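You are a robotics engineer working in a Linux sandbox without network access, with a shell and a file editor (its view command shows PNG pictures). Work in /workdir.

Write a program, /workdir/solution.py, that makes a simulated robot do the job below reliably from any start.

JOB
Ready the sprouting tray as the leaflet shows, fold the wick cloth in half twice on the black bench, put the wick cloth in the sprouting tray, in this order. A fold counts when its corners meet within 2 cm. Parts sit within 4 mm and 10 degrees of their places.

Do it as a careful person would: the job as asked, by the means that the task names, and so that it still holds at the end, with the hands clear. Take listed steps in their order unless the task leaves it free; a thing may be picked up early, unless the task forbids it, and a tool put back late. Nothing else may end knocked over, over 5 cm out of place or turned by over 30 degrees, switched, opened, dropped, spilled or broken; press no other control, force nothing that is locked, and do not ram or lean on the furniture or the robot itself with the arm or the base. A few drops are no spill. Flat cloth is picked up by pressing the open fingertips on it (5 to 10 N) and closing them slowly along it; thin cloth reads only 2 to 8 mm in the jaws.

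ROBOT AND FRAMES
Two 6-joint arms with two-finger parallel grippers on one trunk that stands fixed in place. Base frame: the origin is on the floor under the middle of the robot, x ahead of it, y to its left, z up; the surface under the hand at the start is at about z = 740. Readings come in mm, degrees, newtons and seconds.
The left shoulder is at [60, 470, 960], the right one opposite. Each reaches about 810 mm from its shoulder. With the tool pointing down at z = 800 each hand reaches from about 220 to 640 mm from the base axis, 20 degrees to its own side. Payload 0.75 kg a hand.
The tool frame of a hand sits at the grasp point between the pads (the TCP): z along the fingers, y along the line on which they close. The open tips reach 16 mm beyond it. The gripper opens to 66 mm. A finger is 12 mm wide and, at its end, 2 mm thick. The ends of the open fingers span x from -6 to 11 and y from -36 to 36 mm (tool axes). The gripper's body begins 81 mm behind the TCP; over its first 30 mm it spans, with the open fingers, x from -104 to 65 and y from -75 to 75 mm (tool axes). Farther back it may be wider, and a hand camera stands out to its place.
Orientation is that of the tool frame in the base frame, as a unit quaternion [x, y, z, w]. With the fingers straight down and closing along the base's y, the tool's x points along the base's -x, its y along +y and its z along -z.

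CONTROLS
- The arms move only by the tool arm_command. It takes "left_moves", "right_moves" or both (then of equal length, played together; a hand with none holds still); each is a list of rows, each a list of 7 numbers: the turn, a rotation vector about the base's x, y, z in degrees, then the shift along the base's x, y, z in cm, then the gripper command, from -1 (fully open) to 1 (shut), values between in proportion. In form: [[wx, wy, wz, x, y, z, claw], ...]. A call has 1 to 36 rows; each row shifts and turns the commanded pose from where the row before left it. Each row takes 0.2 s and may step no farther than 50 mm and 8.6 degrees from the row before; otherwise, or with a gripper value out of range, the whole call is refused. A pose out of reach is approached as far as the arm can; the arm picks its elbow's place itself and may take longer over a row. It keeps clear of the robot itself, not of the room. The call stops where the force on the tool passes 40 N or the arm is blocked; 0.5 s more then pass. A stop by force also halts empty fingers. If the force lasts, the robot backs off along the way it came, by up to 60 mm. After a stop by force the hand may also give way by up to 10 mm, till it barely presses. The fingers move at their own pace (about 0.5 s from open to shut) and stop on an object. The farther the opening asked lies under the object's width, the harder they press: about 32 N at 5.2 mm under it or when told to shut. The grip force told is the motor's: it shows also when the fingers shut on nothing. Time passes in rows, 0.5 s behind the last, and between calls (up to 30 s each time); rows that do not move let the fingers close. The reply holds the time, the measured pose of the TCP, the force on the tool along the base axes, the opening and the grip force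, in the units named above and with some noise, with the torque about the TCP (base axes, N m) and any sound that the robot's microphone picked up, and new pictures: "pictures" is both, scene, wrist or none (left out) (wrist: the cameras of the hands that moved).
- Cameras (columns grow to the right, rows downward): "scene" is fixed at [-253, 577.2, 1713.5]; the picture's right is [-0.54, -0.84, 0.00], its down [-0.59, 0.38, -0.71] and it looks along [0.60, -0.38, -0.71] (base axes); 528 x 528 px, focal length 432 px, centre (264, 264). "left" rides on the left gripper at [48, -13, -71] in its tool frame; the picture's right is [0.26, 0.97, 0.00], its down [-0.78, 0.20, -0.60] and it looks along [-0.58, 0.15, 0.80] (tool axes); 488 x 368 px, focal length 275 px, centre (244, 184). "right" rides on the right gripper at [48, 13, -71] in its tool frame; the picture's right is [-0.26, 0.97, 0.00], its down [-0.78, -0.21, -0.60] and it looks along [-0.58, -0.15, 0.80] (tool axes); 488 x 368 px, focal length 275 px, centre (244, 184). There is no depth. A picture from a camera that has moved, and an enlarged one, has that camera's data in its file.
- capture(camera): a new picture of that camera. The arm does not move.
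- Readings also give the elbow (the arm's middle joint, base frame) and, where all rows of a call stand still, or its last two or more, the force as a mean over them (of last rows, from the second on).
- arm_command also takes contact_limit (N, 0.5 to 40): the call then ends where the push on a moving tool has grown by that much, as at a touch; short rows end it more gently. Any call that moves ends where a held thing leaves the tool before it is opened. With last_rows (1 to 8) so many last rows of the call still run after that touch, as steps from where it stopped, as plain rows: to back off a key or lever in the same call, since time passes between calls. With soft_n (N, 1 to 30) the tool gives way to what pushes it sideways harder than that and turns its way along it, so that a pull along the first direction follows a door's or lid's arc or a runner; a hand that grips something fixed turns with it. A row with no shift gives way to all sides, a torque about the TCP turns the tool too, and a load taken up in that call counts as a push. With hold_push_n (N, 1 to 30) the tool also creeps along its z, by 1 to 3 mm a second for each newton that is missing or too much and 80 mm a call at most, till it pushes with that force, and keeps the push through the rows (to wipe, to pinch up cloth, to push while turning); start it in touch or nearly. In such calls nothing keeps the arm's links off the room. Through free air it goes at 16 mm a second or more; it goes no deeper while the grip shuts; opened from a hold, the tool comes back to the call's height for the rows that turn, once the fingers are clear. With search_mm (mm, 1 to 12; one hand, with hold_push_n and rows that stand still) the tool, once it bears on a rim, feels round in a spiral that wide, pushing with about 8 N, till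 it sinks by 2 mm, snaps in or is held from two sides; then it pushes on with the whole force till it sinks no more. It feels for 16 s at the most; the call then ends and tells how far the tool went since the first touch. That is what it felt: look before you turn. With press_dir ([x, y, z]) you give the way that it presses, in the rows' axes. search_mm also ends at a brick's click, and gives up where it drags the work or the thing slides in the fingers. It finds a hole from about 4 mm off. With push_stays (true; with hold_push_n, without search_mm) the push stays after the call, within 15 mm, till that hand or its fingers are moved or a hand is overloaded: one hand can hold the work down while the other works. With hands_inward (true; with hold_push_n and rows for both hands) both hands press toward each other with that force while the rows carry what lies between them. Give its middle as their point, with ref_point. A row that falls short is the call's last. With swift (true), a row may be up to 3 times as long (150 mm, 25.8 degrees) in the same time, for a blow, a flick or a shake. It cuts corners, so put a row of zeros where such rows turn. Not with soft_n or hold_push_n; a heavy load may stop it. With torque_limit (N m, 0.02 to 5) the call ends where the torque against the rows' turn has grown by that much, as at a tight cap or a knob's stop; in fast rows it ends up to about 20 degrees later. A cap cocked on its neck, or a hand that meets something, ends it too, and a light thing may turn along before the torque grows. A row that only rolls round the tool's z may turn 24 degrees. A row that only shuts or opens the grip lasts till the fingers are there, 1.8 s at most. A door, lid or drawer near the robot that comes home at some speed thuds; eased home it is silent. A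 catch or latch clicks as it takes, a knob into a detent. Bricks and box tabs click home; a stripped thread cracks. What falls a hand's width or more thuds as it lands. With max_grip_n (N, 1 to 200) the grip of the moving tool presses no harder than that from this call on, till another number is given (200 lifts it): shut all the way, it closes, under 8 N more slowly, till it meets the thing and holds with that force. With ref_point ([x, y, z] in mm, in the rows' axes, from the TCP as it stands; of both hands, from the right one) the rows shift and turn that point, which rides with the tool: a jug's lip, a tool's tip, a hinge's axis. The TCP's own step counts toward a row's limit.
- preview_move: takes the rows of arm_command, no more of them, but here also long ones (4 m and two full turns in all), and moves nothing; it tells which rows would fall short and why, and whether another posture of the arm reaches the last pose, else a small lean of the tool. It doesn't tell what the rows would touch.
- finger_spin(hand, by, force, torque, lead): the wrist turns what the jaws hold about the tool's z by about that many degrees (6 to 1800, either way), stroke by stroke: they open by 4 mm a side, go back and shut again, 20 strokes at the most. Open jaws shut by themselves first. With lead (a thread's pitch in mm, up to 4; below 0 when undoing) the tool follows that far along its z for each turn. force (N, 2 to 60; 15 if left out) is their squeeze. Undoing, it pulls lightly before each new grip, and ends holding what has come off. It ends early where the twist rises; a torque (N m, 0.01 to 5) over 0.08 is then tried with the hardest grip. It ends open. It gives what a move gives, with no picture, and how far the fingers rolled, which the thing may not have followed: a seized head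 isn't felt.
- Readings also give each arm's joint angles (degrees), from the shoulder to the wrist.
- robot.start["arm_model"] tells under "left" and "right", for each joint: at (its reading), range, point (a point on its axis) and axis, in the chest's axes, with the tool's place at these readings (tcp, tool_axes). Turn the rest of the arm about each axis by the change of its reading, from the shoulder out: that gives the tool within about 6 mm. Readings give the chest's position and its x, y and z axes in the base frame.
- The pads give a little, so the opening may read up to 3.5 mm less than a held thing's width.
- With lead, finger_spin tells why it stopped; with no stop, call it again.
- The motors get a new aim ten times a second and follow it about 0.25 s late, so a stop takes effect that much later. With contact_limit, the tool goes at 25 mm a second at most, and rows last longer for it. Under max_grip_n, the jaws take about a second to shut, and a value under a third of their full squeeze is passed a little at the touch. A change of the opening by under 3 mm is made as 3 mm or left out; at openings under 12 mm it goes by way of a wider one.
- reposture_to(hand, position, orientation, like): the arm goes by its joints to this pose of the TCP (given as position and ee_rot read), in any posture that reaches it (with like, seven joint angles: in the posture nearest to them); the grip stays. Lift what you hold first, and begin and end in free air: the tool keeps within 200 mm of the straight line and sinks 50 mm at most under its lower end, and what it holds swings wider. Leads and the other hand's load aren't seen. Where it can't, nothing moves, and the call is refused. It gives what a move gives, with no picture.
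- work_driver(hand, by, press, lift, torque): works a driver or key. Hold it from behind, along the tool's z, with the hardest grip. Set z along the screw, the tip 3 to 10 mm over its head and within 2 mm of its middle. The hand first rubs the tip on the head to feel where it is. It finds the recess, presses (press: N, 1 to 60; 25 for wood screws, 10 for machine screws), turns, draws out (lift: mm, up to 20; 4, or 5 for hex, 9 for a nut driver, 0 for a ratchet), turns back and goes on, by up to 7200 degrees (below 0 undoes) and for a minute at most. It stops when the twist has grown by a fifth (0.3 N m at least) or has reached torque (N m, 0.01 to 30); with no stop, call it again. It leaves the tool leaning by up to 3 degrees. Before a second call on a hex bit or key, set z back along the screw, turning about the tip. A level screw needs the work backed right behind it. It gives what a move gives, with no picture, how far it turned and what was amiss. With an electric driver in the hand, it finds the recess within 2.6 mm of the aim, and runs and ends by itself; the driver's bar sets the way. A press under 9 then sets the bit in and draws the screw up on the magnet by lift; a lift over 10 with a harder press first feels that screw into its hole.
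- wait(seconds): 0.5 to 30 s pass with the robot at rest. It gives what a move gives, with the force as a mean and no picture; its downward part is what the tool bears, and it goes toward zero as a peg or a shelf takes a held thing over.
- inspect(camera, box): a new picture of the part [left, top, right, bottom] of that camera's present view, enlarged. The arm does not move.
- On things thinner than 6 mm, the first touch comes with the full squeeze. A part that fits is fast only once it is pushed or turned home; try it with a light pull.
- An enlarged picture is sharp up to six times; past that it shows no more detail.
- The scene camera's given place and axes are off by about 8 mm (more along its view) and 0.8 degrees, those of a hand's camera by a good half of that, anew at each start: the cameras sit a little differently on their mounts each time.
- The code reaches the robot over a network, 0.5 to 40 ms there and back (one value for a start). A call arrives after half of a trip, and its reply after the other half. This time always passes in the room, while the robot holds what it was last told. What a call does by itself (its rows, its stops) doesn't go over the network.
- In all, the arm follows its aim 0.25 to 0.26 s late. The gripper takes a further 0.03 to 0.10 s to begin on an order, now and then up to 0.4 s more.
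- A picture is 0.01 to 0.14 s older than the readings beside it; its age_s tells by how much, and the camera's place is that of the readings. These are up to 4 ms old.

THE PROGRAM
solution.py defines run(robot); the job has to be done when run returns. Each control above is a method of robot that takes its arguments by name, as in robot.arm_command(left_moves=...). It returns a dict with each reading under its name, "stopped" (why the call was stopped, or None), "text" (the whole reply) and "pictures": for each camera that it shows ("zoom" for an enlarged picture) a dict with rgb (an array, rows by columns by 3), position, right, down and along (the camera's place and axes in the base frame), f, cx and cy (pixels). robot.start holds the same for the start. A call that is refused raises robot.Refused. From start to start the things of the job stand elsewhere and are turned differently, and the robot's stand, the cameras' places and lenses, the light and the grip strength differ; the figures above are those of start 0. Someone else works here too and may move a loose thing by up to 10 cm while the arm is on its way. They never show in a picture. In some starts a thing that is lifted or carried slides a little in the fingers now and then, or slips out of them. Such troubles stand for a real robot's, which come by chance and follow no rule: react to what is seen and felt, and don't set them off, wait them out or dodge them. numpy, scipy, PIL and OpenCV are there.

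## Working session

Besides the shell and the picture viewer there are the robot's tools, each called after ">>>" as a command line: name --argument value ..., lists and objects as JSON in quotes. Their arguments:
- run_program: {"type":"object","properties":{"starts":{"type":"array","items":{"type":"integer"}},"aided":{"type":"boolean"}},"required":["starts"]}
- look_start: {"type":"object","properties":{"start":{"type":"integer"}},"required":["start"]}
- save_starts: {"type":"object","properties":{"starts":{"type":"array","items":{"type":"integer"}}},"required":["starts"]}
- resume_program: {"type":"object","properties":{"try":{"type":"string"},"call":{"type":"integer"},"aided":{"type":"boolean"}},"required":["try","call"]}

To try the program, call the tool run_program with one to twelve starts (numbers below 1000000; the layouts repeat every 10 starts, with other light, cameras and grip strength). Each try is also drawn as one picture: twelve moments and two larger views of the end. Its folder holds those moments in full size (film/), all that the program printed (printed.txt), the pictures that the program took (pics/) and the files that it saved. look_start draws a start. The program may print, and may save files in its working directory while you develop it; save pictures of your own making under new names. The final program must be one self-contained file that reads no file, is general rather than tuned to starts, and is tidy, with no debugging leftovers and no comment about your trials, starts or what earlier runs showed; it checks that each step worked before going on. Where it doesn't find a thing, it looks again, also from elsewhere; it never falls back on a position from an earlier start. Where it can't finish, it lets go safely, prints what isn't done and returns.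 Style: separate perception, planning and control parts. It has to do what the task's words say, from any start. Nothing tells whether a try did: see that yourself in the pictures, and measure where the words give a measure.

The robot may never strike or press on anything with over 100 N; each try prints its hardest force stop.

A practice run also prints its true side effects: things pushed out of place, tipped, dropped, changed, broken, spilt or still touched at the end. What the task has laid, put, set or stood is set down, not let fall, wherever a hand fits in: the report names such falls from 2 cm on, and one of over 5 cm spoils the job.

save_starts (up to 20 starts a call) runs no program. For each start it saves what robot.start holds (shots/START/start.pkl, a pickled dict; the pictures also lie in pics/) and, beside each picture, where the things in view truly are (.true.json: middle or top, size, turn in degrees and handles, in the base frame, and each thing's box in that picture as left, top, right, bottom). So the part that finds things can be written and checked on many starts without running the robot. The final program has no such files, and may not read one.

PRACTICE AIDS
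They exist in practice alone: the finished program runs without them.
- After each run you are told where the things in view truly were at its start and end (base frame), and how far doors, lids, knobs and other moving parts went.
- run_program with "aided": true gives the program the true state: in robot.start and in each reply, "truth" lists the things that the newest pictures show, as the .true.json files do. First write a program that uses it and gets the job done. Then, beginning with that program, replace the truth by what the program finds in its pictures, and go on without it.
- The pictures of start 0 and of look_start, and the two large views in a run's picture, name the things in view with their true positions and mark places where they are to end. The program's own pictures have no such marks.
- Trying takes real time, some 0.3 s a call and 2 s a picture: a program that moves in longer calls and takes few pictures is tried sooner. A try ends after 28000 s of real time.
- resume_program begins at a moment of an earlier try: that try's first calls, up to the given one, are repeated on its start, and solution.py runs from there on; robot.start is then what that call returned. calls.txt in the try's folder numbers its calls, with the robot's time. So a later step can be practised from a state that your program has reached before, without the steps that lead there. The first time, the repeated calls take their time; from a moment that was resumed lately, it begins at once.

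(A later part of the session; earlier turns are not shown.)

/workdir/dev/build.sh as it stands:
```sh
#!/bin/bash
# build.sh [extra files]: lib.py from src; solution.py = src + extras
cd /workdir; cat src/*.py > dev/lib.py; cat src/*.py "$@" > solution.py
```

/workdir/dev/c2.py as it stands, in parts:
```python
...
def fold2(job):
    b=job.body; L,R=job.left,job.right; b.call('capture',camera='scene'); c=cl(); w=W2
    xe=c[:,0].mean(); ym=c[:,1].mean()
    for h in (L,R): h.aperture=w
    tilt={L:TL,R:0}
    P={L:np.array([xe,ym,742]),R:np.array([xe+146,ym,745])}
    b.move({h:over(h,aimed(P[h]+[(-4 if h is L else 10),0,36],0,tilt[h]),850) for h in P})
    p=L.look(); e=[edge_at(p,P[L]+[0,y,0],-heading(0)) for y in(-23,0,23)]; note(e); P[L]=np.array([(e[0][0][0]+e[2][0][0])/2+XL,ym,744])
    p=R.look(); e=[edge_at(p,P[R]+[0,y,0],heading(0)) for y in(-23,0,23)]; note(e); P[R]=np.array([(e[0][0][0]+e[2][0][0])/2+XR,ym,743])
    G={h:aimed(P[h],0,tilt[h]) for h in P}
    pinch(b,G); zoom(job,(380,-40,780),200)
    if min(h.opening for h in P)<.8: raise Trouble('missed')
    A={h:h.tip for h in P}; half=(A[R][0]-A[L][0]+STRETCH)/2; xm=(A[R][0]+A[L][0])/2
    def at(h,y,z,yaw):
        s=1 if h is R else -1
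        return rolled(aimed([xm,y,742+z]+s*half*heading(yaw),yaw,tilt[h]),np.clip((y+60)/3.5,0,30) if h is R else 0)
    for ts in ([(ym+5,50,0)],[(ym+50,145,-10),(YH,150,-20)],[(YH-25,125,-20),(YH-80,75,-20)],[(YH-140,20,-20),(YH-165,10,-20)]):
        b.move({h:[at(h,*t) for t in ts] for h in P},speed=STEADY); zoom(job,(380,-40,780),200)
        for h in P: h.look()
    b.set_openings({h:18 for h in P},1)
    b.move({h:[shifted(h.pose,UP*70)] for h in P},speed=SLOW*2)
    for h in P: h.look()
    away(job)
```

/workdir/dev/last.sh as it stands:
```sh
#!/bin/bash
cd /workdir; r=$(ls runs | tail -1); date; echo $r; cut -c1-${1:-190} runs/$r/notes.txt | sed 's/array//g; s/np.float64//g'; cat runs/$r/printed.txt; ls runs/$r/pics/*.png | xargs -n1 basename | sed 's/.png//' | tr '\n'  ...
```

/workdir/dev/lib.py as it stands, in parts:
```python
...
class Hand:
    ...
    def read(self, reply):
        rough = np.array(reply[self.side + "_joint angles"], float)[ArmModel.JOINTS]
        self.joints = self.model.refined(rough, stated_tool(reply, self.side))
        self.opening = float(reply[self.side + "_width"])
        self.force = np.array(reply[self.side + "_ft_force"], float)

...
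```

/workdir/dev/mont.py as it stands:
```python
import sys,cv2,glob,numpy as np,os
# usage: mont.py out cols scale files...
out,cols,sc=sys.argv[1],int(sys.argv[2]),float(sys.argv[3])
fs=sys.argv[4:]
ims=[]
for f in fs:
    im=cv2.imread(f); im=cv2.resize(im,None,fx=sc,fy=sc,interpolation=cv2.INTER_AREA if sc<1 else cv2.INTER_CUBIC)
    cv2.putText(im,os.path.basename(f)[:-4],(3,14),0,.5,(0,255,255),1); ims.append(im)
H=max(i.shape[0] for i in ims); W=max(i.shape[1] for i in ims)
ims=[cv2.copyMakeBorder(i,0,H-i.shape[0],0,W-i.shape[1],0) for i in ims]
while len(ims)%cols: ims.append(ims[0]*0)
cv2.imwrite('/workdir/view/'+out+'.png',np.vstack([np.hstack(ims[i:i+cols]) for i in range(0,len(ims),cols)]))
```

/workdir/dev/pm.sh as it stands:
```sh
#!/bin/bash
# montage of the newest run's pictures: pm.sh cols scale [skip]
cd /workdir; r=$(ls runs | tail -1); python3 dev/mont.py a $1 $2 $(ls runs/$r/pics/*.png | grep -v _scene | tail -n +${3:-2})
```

View /workdir/view/a.png

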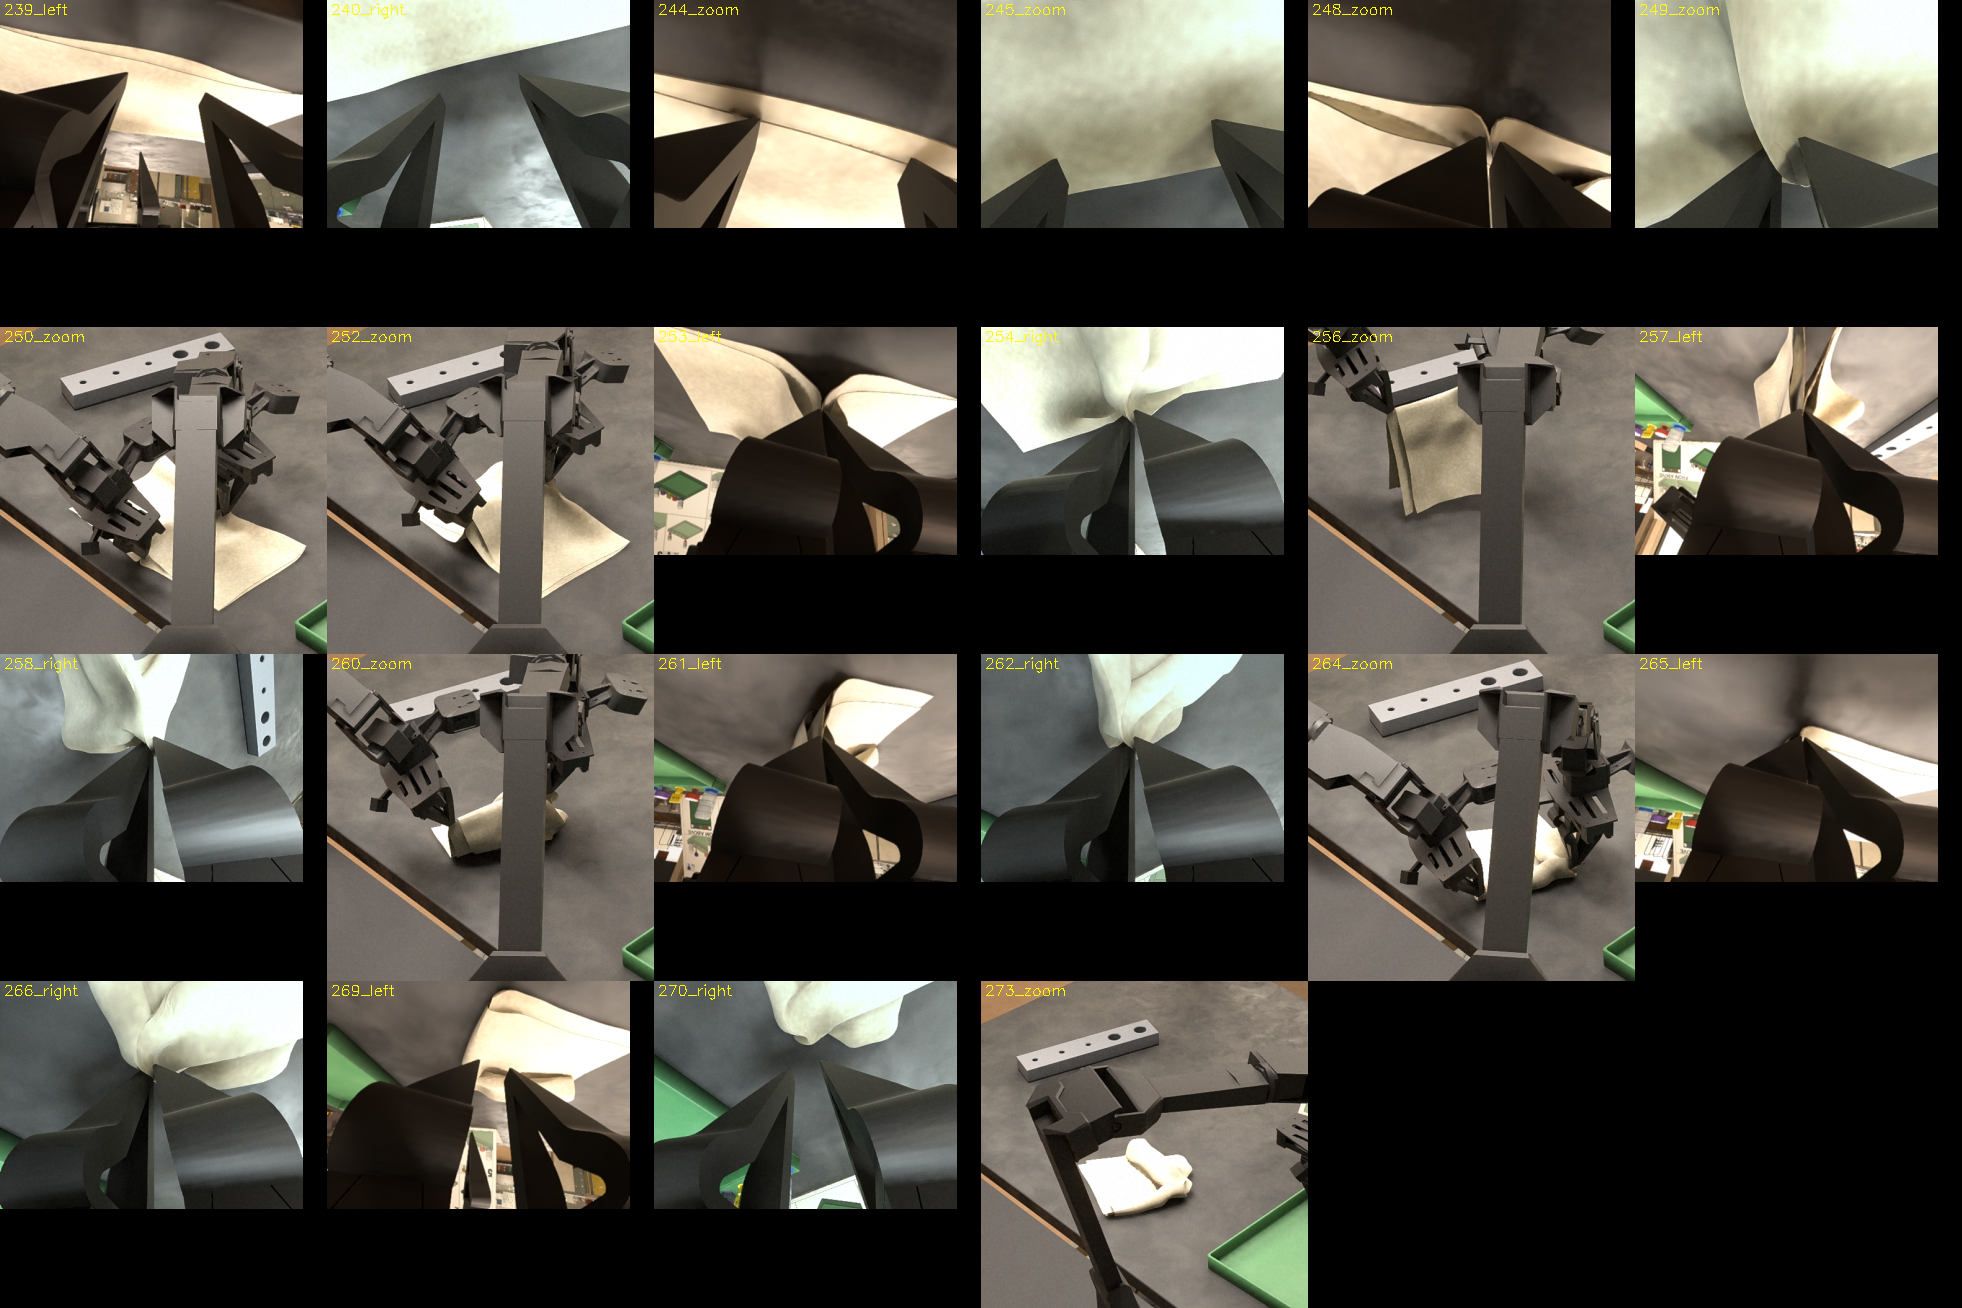

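```bash
cd /workdir && python3 - <<'EOF'
s=open('dev/c2.py').read()
s=s.replace("for ts in ([(ym+5,50,0)],[(ym+50,145,-10),(YH,150,-20)],[(YH-25,125,-20),(YH-80,75,-20)],[(YH-140,20,-20),(YH-165,10,-20)]):","for ts in ([(ym+5,50,0)],[(ym+50,145,-10),(YH,150,-20)],[(YH-25,128,-20),(YH-80,108,-20)],[(YH-120,70,-20),(YH-175,20,-20),(YH-200,10,-20)]):")
open('dev/c2.py','w').write(s)
EOF
cat > dev/cfg.py <<'EOF'
RESUME=('034_start3','peek')
PLAN=['fold2']; W2=46; TL=28; XL=9; XR=0; YH=60; STRETCH=8
EOF
dev/build.sh dev/debug.py dev/c1.py dev/c2.py dev/c3.py dev/c4.py dev/cfg.py
```

```text
(no output)
```

>>> resume_program --try "034_start3" --call 200 --aided true

```text
start 3: the program ran to its end; ended at 316 s after 36 calls; force stops 0; side effects: none; picture: runs/036_start3/film.png
truly, at the start (base frame, mm): sprouting tray middle [488.0, -394.0, 753.0], turned -87.0 degrees; drip feeder middle [664.0, 218.0, 789.0], turned -105.0 degrees; dial thermometer middle [479.0, 269.0, 769.0], turned -105.0 degrees; name stake middle [571.0, 244.0, 774.0], turned -105.0 degrees; moisture meter middle [525.0, 256.0, 769.0], turned -105.0 degrees; drip feeder middle [618.0, 231.0, 789.0], turned -105.0 degrees; wick cloth middle [486.0, -56.0, 740.0], its own corners [[325.0, 97.0, 741.0], [333.0, -206.0, 741.0], [637.0, -203.0, 741.0], [629.0, 99.0, 741.0]], 100% lying open; black bench top [615.0, -95.0, 740.0], turned -90.0 degrees; sprouting tray top [466.0, -395.0, 744.0], turned -87.0 degrees
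truly, at the end (base frame, mm): sprouting tray middle [486.0, -394.0, 753.0], turned -87.0 degrees; name stake middle [596.0, -388.0, 774.0], turned -87.0 degrees; moisture meter middle [598.0, -434.0, 769.0], turned -88.0 degrees; drip feeder middle [601.0, -479.0, 789.0], turned -87.0 degrees; wick cloth middle [402.0, -92.0, 745.0], its own corners [[369.0, 8.0, 741.0], [342.0, -10.0, 741.0], [369.0, -1.0, 741.0], [375.0, 5.0, 741.0]], 26% lying open; black bench top [615.0, -95.0, 740.0], turned -90.0 degrees; sprouting tray top [465.0, -395.0, 744.0], turned -87.0 degrees
```

```bash
cd /workdir && dev/last.sh 200 | tail -n +6; dev/pm.sh 6 0.62 4
```

```text
[208 289s] pressed [-0.   0.2  0.2 -1.2  1.3  1.2] [ 0.9  1.8 12.7]
[209 289s] pressed [-0.5 -2.3 -1.8  0.2 -0.5  0.1] [ 9.2  6.6 10.7]
[212 297s] closed left [-1.7 -0.8 -0.5 -1.5  1.6  1.1] 3.60 [ 3.7 -5.3 12.5]
[213 297s] closed right [-3.2 -2.2 -1.7 -0.2  0.   0.3] 2.40 [-4.2 -3.9 10.8]
[214 297s]    cloth [[317, 80, 741], [322, -196, 742], [322, -193, 741], [318, 73, 741]] 765.00 0.45 (([316., -54., 743.]), 3.6) (([454., -55., 741.]), 2.4)
[216 298s]    cloth [[314, 73, 741], [315, -167, 742], [316, -165, 741], [317, 67, 741]] 809.00 0.40 (([316., -46., 788.]), 3.2) (([455., -46., 788.]), 2.0)
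[220 302s]    cloth [[313, 96, 762], [291, 48, 773], [308, 75, 761], [315, 94, 761]] 913.00 0.10 (([316.,  82., 901.]), 3.2) (([455.,  38., 886.]), 2.0)
[224 304s]    cloth [[343, 55, 741], [316, 24, 741], [336, 38, 741], [345, 53, 741]] 868.00 0.14 (([317.,   9., 847.]), 3.2) (([454., -42., 859.]), 2.0)
[228 308s]    cloth [[369, 7, 741], [342, -10, 741], [369, -1, 741], [375, 4, 741]] 776.00 0.25 (([ 318., -113.,  747.]), 3.2) (([ 453., -167.,  755.]), 2.0)
[236 316s]    cloth [[369, 8, 741], [342, -10, 741], [369, -1, 741], [375, 5, 741]] 772.00 0.26 (([ 328.,  545., 1000.]), 18.4) (([ 328., -548.,  994.]), 18.0)
[236 316s] == done fold2 
237_zoom 238_scene 240_left 241_right 246_zoom 247_zoom 250_zoom 251_zoom 252_zoom 254_zoom 255_left 256_right 258_zoom 259_left 260_right 262_zoom 263_left 264_right 266_zoom 267_left 268_right 271_left 272_right 275_zoom 
```

View /workdir/view/a.png

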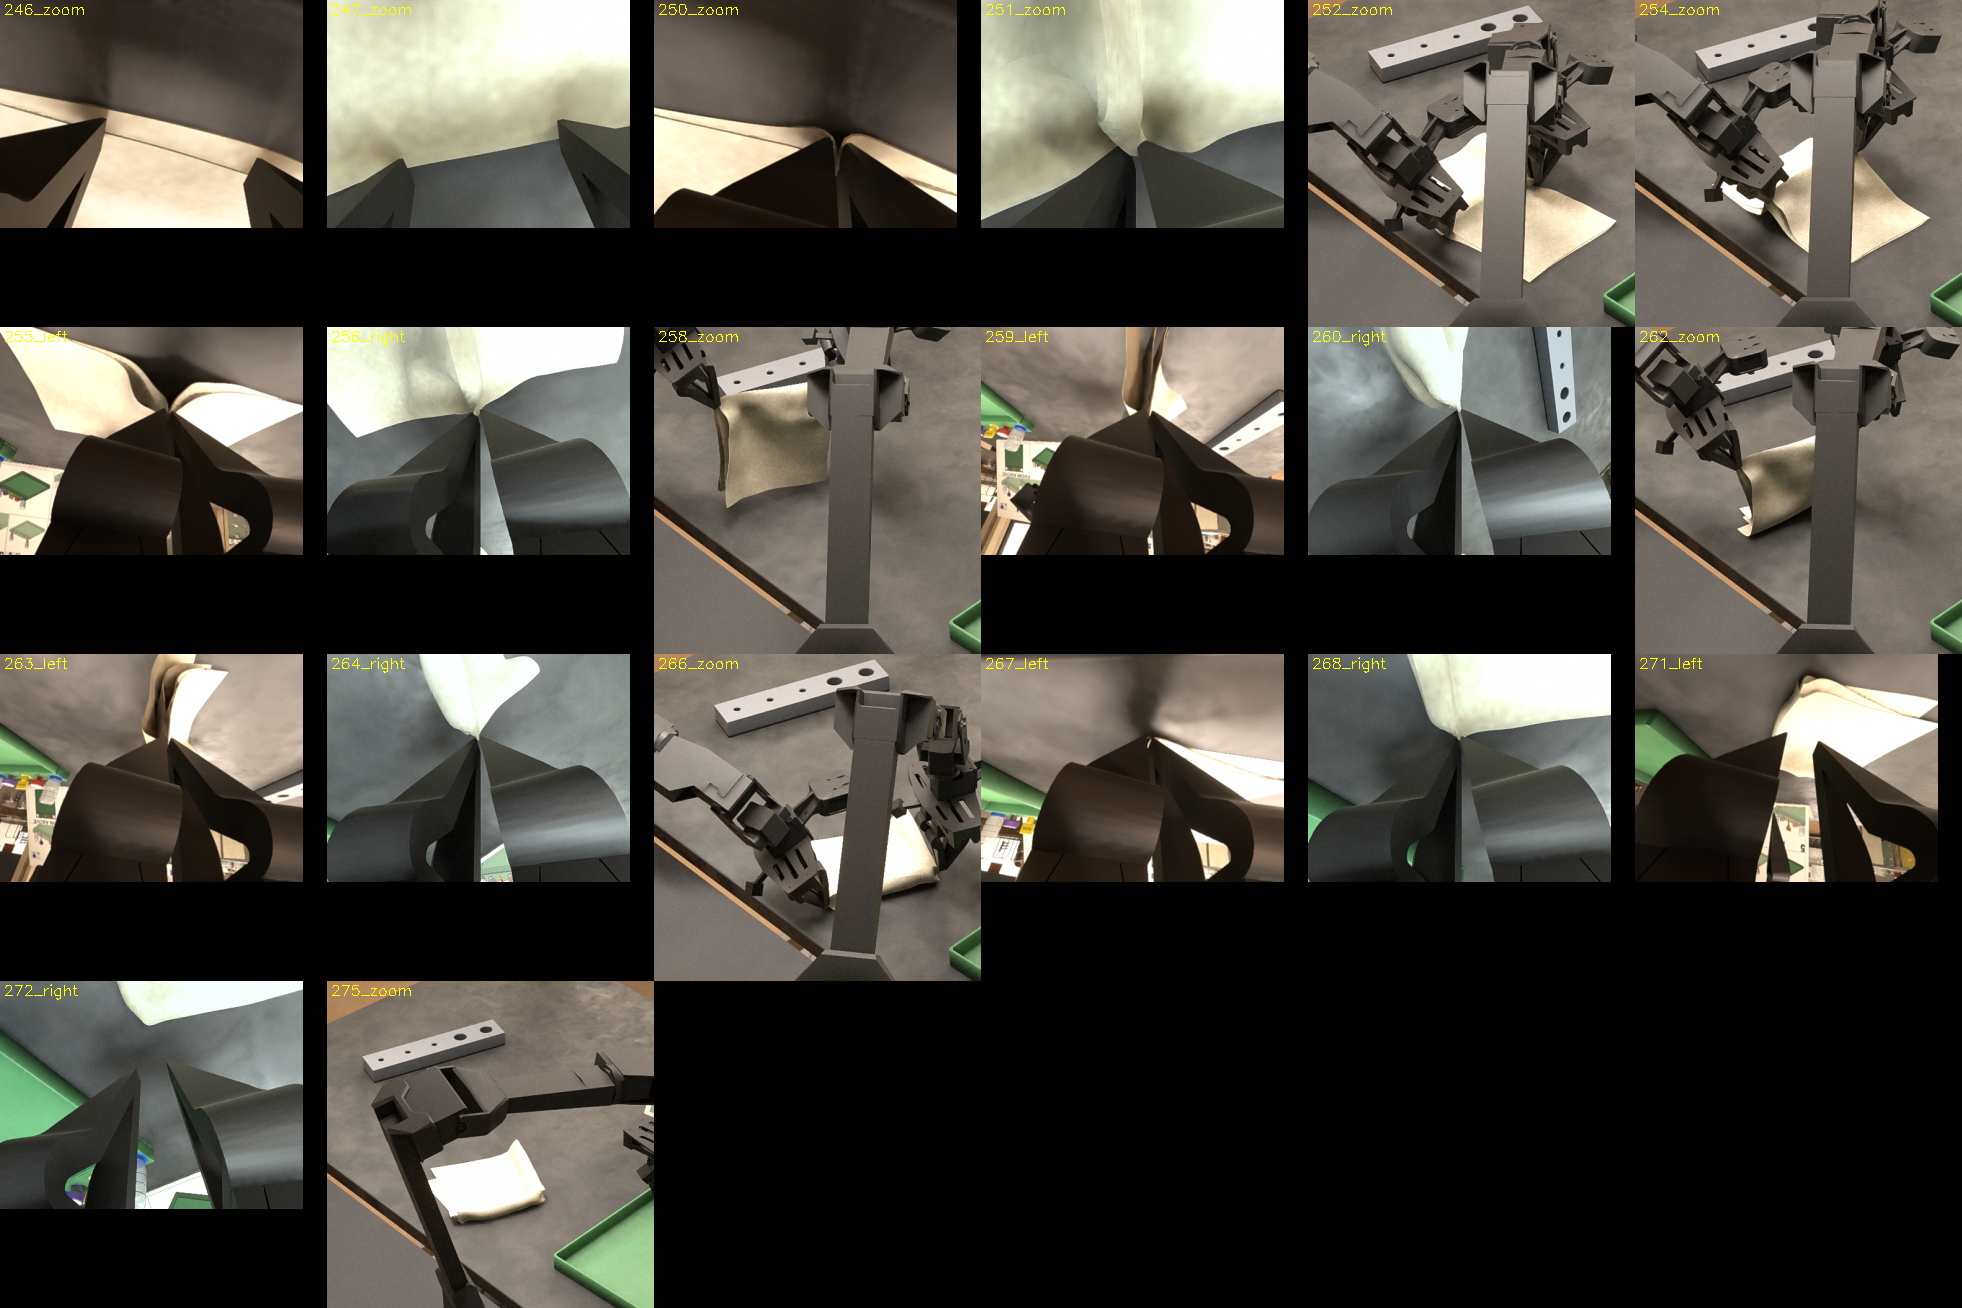

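```bash
cd /workdir; ls; ls src dev; wc -l src/*.py dev/*.py; cat src/00_geometry.py src/10_model.py
```

```text
dev
pics
runs
shots
solution.py
src
start0
view
dev:
a1.py
a10.py
a11.py
a2.py
a3.py
a4.py
a5.py
a6.py
a7.py
a8.py
a9.py
base.py
build.sh
c1.py
c2.py
c3.py
c4.py
cam.py
cfg.py
cmd.py
cmd2.py
debug.py
dims.py
dims2.py
dims3.py
dims4.py
e1.py
e2.py
e3.py
e4.py
e5.py
e6.py
fit.py
kin.py
last.sh
lib.py
m1.py
mont.py
pm.sh
t.py
t1.py
t2.py
util.py
x1.py

src:
00_geometry.py
10_model.py
20_vision.py
30_things.py
50_control.py
60_plan.py
70_parts.py
90_run.py
   107 src/00_geometry.py
   125 src/10_model.py
   328 src/20_vision.py
   192 src/30_things.py
   180 src/50_control.py
    62 src/60_plan.py
   233 src/70_parts.py
    40 src/90_run.py
    13 dev/a1.py
    20 dev/a10.py
    14 dev/a11.py
    14 dev/a2.py
    44 dev/a3.py
    32 dev/a4.py
    16 dev/a5.py
    68 dev/a6.py
    12 dev/a7.py
    25 dev/a8.py
    13 dev/a9.py
    85 dev/base.py
    27 dev/c1.py
    68 dev/c2.py
    89 dev/c3.py
    24 dev/c4.py
    11 dev/cam.py
     2 dev/cfg.py
    12 dev/cmd.py
    12 dev/cmd2.py
    63 dev/debug.py
    24 dev/dims.py
    21 dev/dims2.py
     7 dev/dims3.py
    39 dev/dims4.py
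    19 dev/e1.py
    23 dev/e2.py
    16 dev/e3.py
    25 dev/e4.py
    13 dev/e5.py
    11 dev/e6.py
    29 dev/fit.py
    31 dev/kin.py
  1267 dev/lib.py
    15 dev/m1.py
    12 dev/mont.py
    11 dev/t.py
    10 dev/t1.py
    14 dev/t2.py
    44 dev/util.py
    14 dev/x1.py
  3576 total
"""Ready the sprouting tray, fold the wick cloth twice and lay it in the tray.

Lengths are in mm, angles in degrees, poses are 4x4 matrices in the base frame.
The file has five parts: geometry, the robot's model, perception, control, and
the planning and steps of the job.
"""
from dataclasses import dataclass, field

import cv2
import numpy as np
from scipy.ndimage import gaussian_filter1d
from scipy.optimize import least_squares
from scipy.spatial.transform import Rotation


class Trouble(Exception):
    """A step could not be done."""


# ============================================================================
# Geometry
# ============================================================================

BENCH_Z = 740.0
UP = np.array([0.0, 0.0, 1.0])


def unit(v):
    v = np.asarray(v, float)
    return v / np.maximum(np.linalg.norm(v, axis=-1, keepdims=True), 1e-12)


def wrap(angle):
    return (angle + 180.0) % 360.0 - 180.0


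def heading(azimuth):
    return np.array([np.cos(np.radians(azimuth)), np.sin(np.radians(azimuth)), 0.0])


def azimuth_of(v):
    return float(np.degrees(np.arctan2(v[1], v[0])))


def angle_between(a, b):
    return float(np.degrees(np.arccos(np.clip(unit(a) @ unit(b), -1.0, 1.0))))


def rotation(vector):
    """Rotation matrix of a rotation vector given in degrees."""
    return cv2.Rodrigues(np.radians(np.asarray(vector, float)))[0]


def rotation_vector(matrix):
    return Rotation.from_matrix(matrix).as_rotvec(degrees=True)


def frame(axes=None, origin=(0.0, 0.0, 0.0)):
    pose = np.eye(4)
    if axes is not None:
        pose[:3, :3] = axes
    pose[:3, 3] = origin
    return pose


def level_frame(origin, yaw):
    return frame(rotation([0, 0, yaw]), origin)


def inverse(pose):
    return frame(pose[:3, :3].T, -pose[:3, :3].T @ pose[:3, 3])


def carry(pose, points):
    """Points given in a frame, expressed in that frame's parent."""
    return np.asarray(points, float) @ pose[:3, :3].T + pose[:3, 3]


def shifted(pose, shift):
    return frame(pose[:3, :3], pose[:3, 3] + shift)


def nudged(pose, step):
    """The pose shifted by step[:3] and turned about its origin by step[3:]."""
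    return frame(rotation(step[3:]) @ pose[:3, :3], pose[:3, 3] + step[:3])


def turned(pose, vector, pivot):
    turn = rotation(vector)
    return frame(turn, pivot - turn @ pivot) @ pose


def difference(pose, base):
    """The step that nudges base into pose."""
    return np.r_[pose[:3, 3] - base[:3, 3], rotation_vector(pose[:3, :3] @ base[:3, :3].T)]


def yaw_of(pose):
    return azimuth_of(pose[:3, 0])


def tool_pose(point, azimuth, tilt):
    """Fingers down, leaning by tilt toward the azimuth, and closing across it."""
    axes = rotation([0, 0, azimuth]) @ rotation([0, -tilt, 0]) @ np.diag([-1.0, 1.0, -1.0])
    return frame(axes, point)


# ============================================================================
# The robot's model: kinematics and the errors of its readings
# ============================================================================

FULL_OPENING = 66.0
FINGERTIP = np.array([3.0, 0.0, 15.5])      # middle of the fingers' end, tool frame
PAD = np.array([2.0, 0.0, 5.0])             # where the pads bear on a part


class ArmModel:
    """Tells where a hand and its camera truly are, given what the motors read."""

    JOINTS = [0, 1, 3, 4, 5, 6]
    OFFSET_SPREAD = np.array([0.7, 2.0, 2.0, 2.5, 3.0, 2.5])
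    BEND_SPREAD = np.array([1.0, 1.0])
    MOUNT_TURN_SPREAD = 0.3

    def __init__(self, start, side):
        data = start["arm_model"][side]
        chest = np.array(start["chest position"], float)
        self.home = np.array(data["at"], float)[self.JOINTS]
        self.limits = np.array(data["range"], float)[self.JOINTS]
        self.points = np.array(data["point"], float)[self.JOINTS] + chest
        self.axes = unit(np.array(data["axis"], float)[self.JOINTS])
        axes = Rotation.from_matrix(np.array(data["tool_axes"]).T).as_matrix()
        self.tool = frame(axes, data["tcp"] + chest)
        self.shoulder = self.points[1]
        self.hand_length = np.linalg.norm(self.tool[:3, 3] - self.points[4])
        upper = self.points[2] - self.shoulder
        self.upper_length = np.linalg.norm(upper)
        self.fore_length = np.linalg.norm(self.points[4] - self.points[2])
        self.least_rise = np.radians(90.0 - angle_between(upper, UP) - (self.limits[1, 1] - self.home[1]))
        self.errors = np.zeros(8)
        self.mount = np.eye(4)

    def forward(self, joints, with_jacobian=False):
        pose, axes, points = np.eye(4), [], []
        for axis, point, angle in zip(self.axes, self.points, joints - self.home):
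            axes.append(pose[:3, :3] @ axis)
            points.append(carry(pose, point))
            turn = rotation(axis * angle)
            pose = pose @ frame(turn, point - turn @ point)
        pose = pose @ self.tool
        if not with_jacobian:
            return pose
        linear = np.radians(np.cross(axes, pose[:3, 3] - points))
        return pose, np.vstack([linear.T, np.transpose(axes)])

    def solve(self, pose, joints):
        """The joint angles for a pose, in the posture nearest to the given one."""
        weights = np.array([1.0, 1.0, 1.0, 3.0, 3.0, 3.0])
        joints = np.array(joints, float)
        for _ in range(60):
            now, jacobian = self.forward(joints, True)
            miss = difference(pose, now) * weights
            if np.abs(miss).max() < 0.01:
                break
            jacobian = jacobian * weights[:, None]
            step = np.linalg.solve(jacobian.T @ jacobian + 0.01 * np.eye(6), jacobian.T @ miss)
            joints += step * min(1.0, 12.0 / np.abs(step).max())
        return joints

    def refined(self, joints, pose):
        """Joint angles that agree best with their own rounded readings and with the tool's."""
        now, jacobian = self.forward(joints, True)
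        weights = np.array([0.5, 0.5, 0.5, 0.7, 0.7, 0.7])
        jacobian = jacobian * weights[:, None]
        return joints + np.linalg.solve(jacobian.T @ jacobian + np.eye(6), jacobian.T @ (difference(pose, now) * weights))

    def joint_errors(self, joints, errors):
        """Fixed offsets, and the bend of shoulder and elbow under their weight."""
        upper = np.sin(np.radians(joints[1] + 11.0))
        fore = np.sin(np.radians(joints[1] + joints[2]))
        bend = np.zeros(6)
        bend[1] = errors[6] * (0.6 * upper + 0.4 * fore)
        bend[2] = errors[7] * fore
        return errors[:6] + bend

    def true_pose(self, joints, errors=None):
        errors = self.errors if errors is None else errors
        return self.forward(joints + self.joint_errors(joints, errors))

    def reading_for(self, pose, joints):
        """The joint readings at which the tool truly has this pose."""
        true = self.solve(pose, joints + self.joint_errors(joints, self.errors))
        for _ in range(2):
            joints = true - self.joint_errors(joints, self.errors)
        return joints

    def spare_reach(self, pose):
        """How much farther the arm could stretch with the tool in this pose."""
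        wrist = pose[:3, 3] - self.hand_length * pose[:3, 2] - self.shoulder
        out = np.hypot(*wrist[:2])
        rise = max(np.arctan2(wrist[2], out), self.least_rise)
        return self.fore_length - np.hypot(out - self.upper_length * np.cos(rise),
                                           wrist[2] - self.upper_length * np.sin(rise))

    def calibrate(self, sightings):
        """Fit the errors to sightings of one thing that stands still on the bench.

        Returns the thing's pose and the worst remaining misfit, in standard deviations.
        """
        play = np.diag(np.array([0.8, 0.8, 0.8, 0.2, 0.2, 0.2]) ** 2)
        whiten = [np.linalg.cholesky(np.linalg.inv(s.covariance + play)).T for s in sightings]
        seen = [inverse(s.picture.camera) @ s.pose for s in sightings]
        last = sightings[-1].pose
        spread = np.r_[self.OFFSET_SPREAD, self.BEND_SPREAD, [self.MOUNT_TURN_SPREAD] * 3]

        def turned_mount(x):
            return frame(rotation(x[8:11]), FINGERTIP) @ frame(None, -FINGERTIP) @ self.mount

        def thing(x):
            return level_frame([last[0, 3] + x[11], last[1, 3] + x[12], BENCH_Z], yaw_of(last) + x[13])

        def misfit(x):
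            mount, place = turned_mount(x), thing(x)
            parts = [w @ difference(self.true_pose(s.picture.joints, x[:8]) @ mount @ relative, place)
                     for s, relative, w in zip(sightings, seen, whiten)]
            return np.concatenate(parts + [x[:11] / spread])

        best = least_squares(misfit, np.r_[self.errors, np.zeros(6)], loss="soft_l1", f_scale=2.0)
        self.errors, self.mount = best.x[:8], turned_mount(best.x)
        return thing(best.x), float(np.abs(best.fun).max())
```

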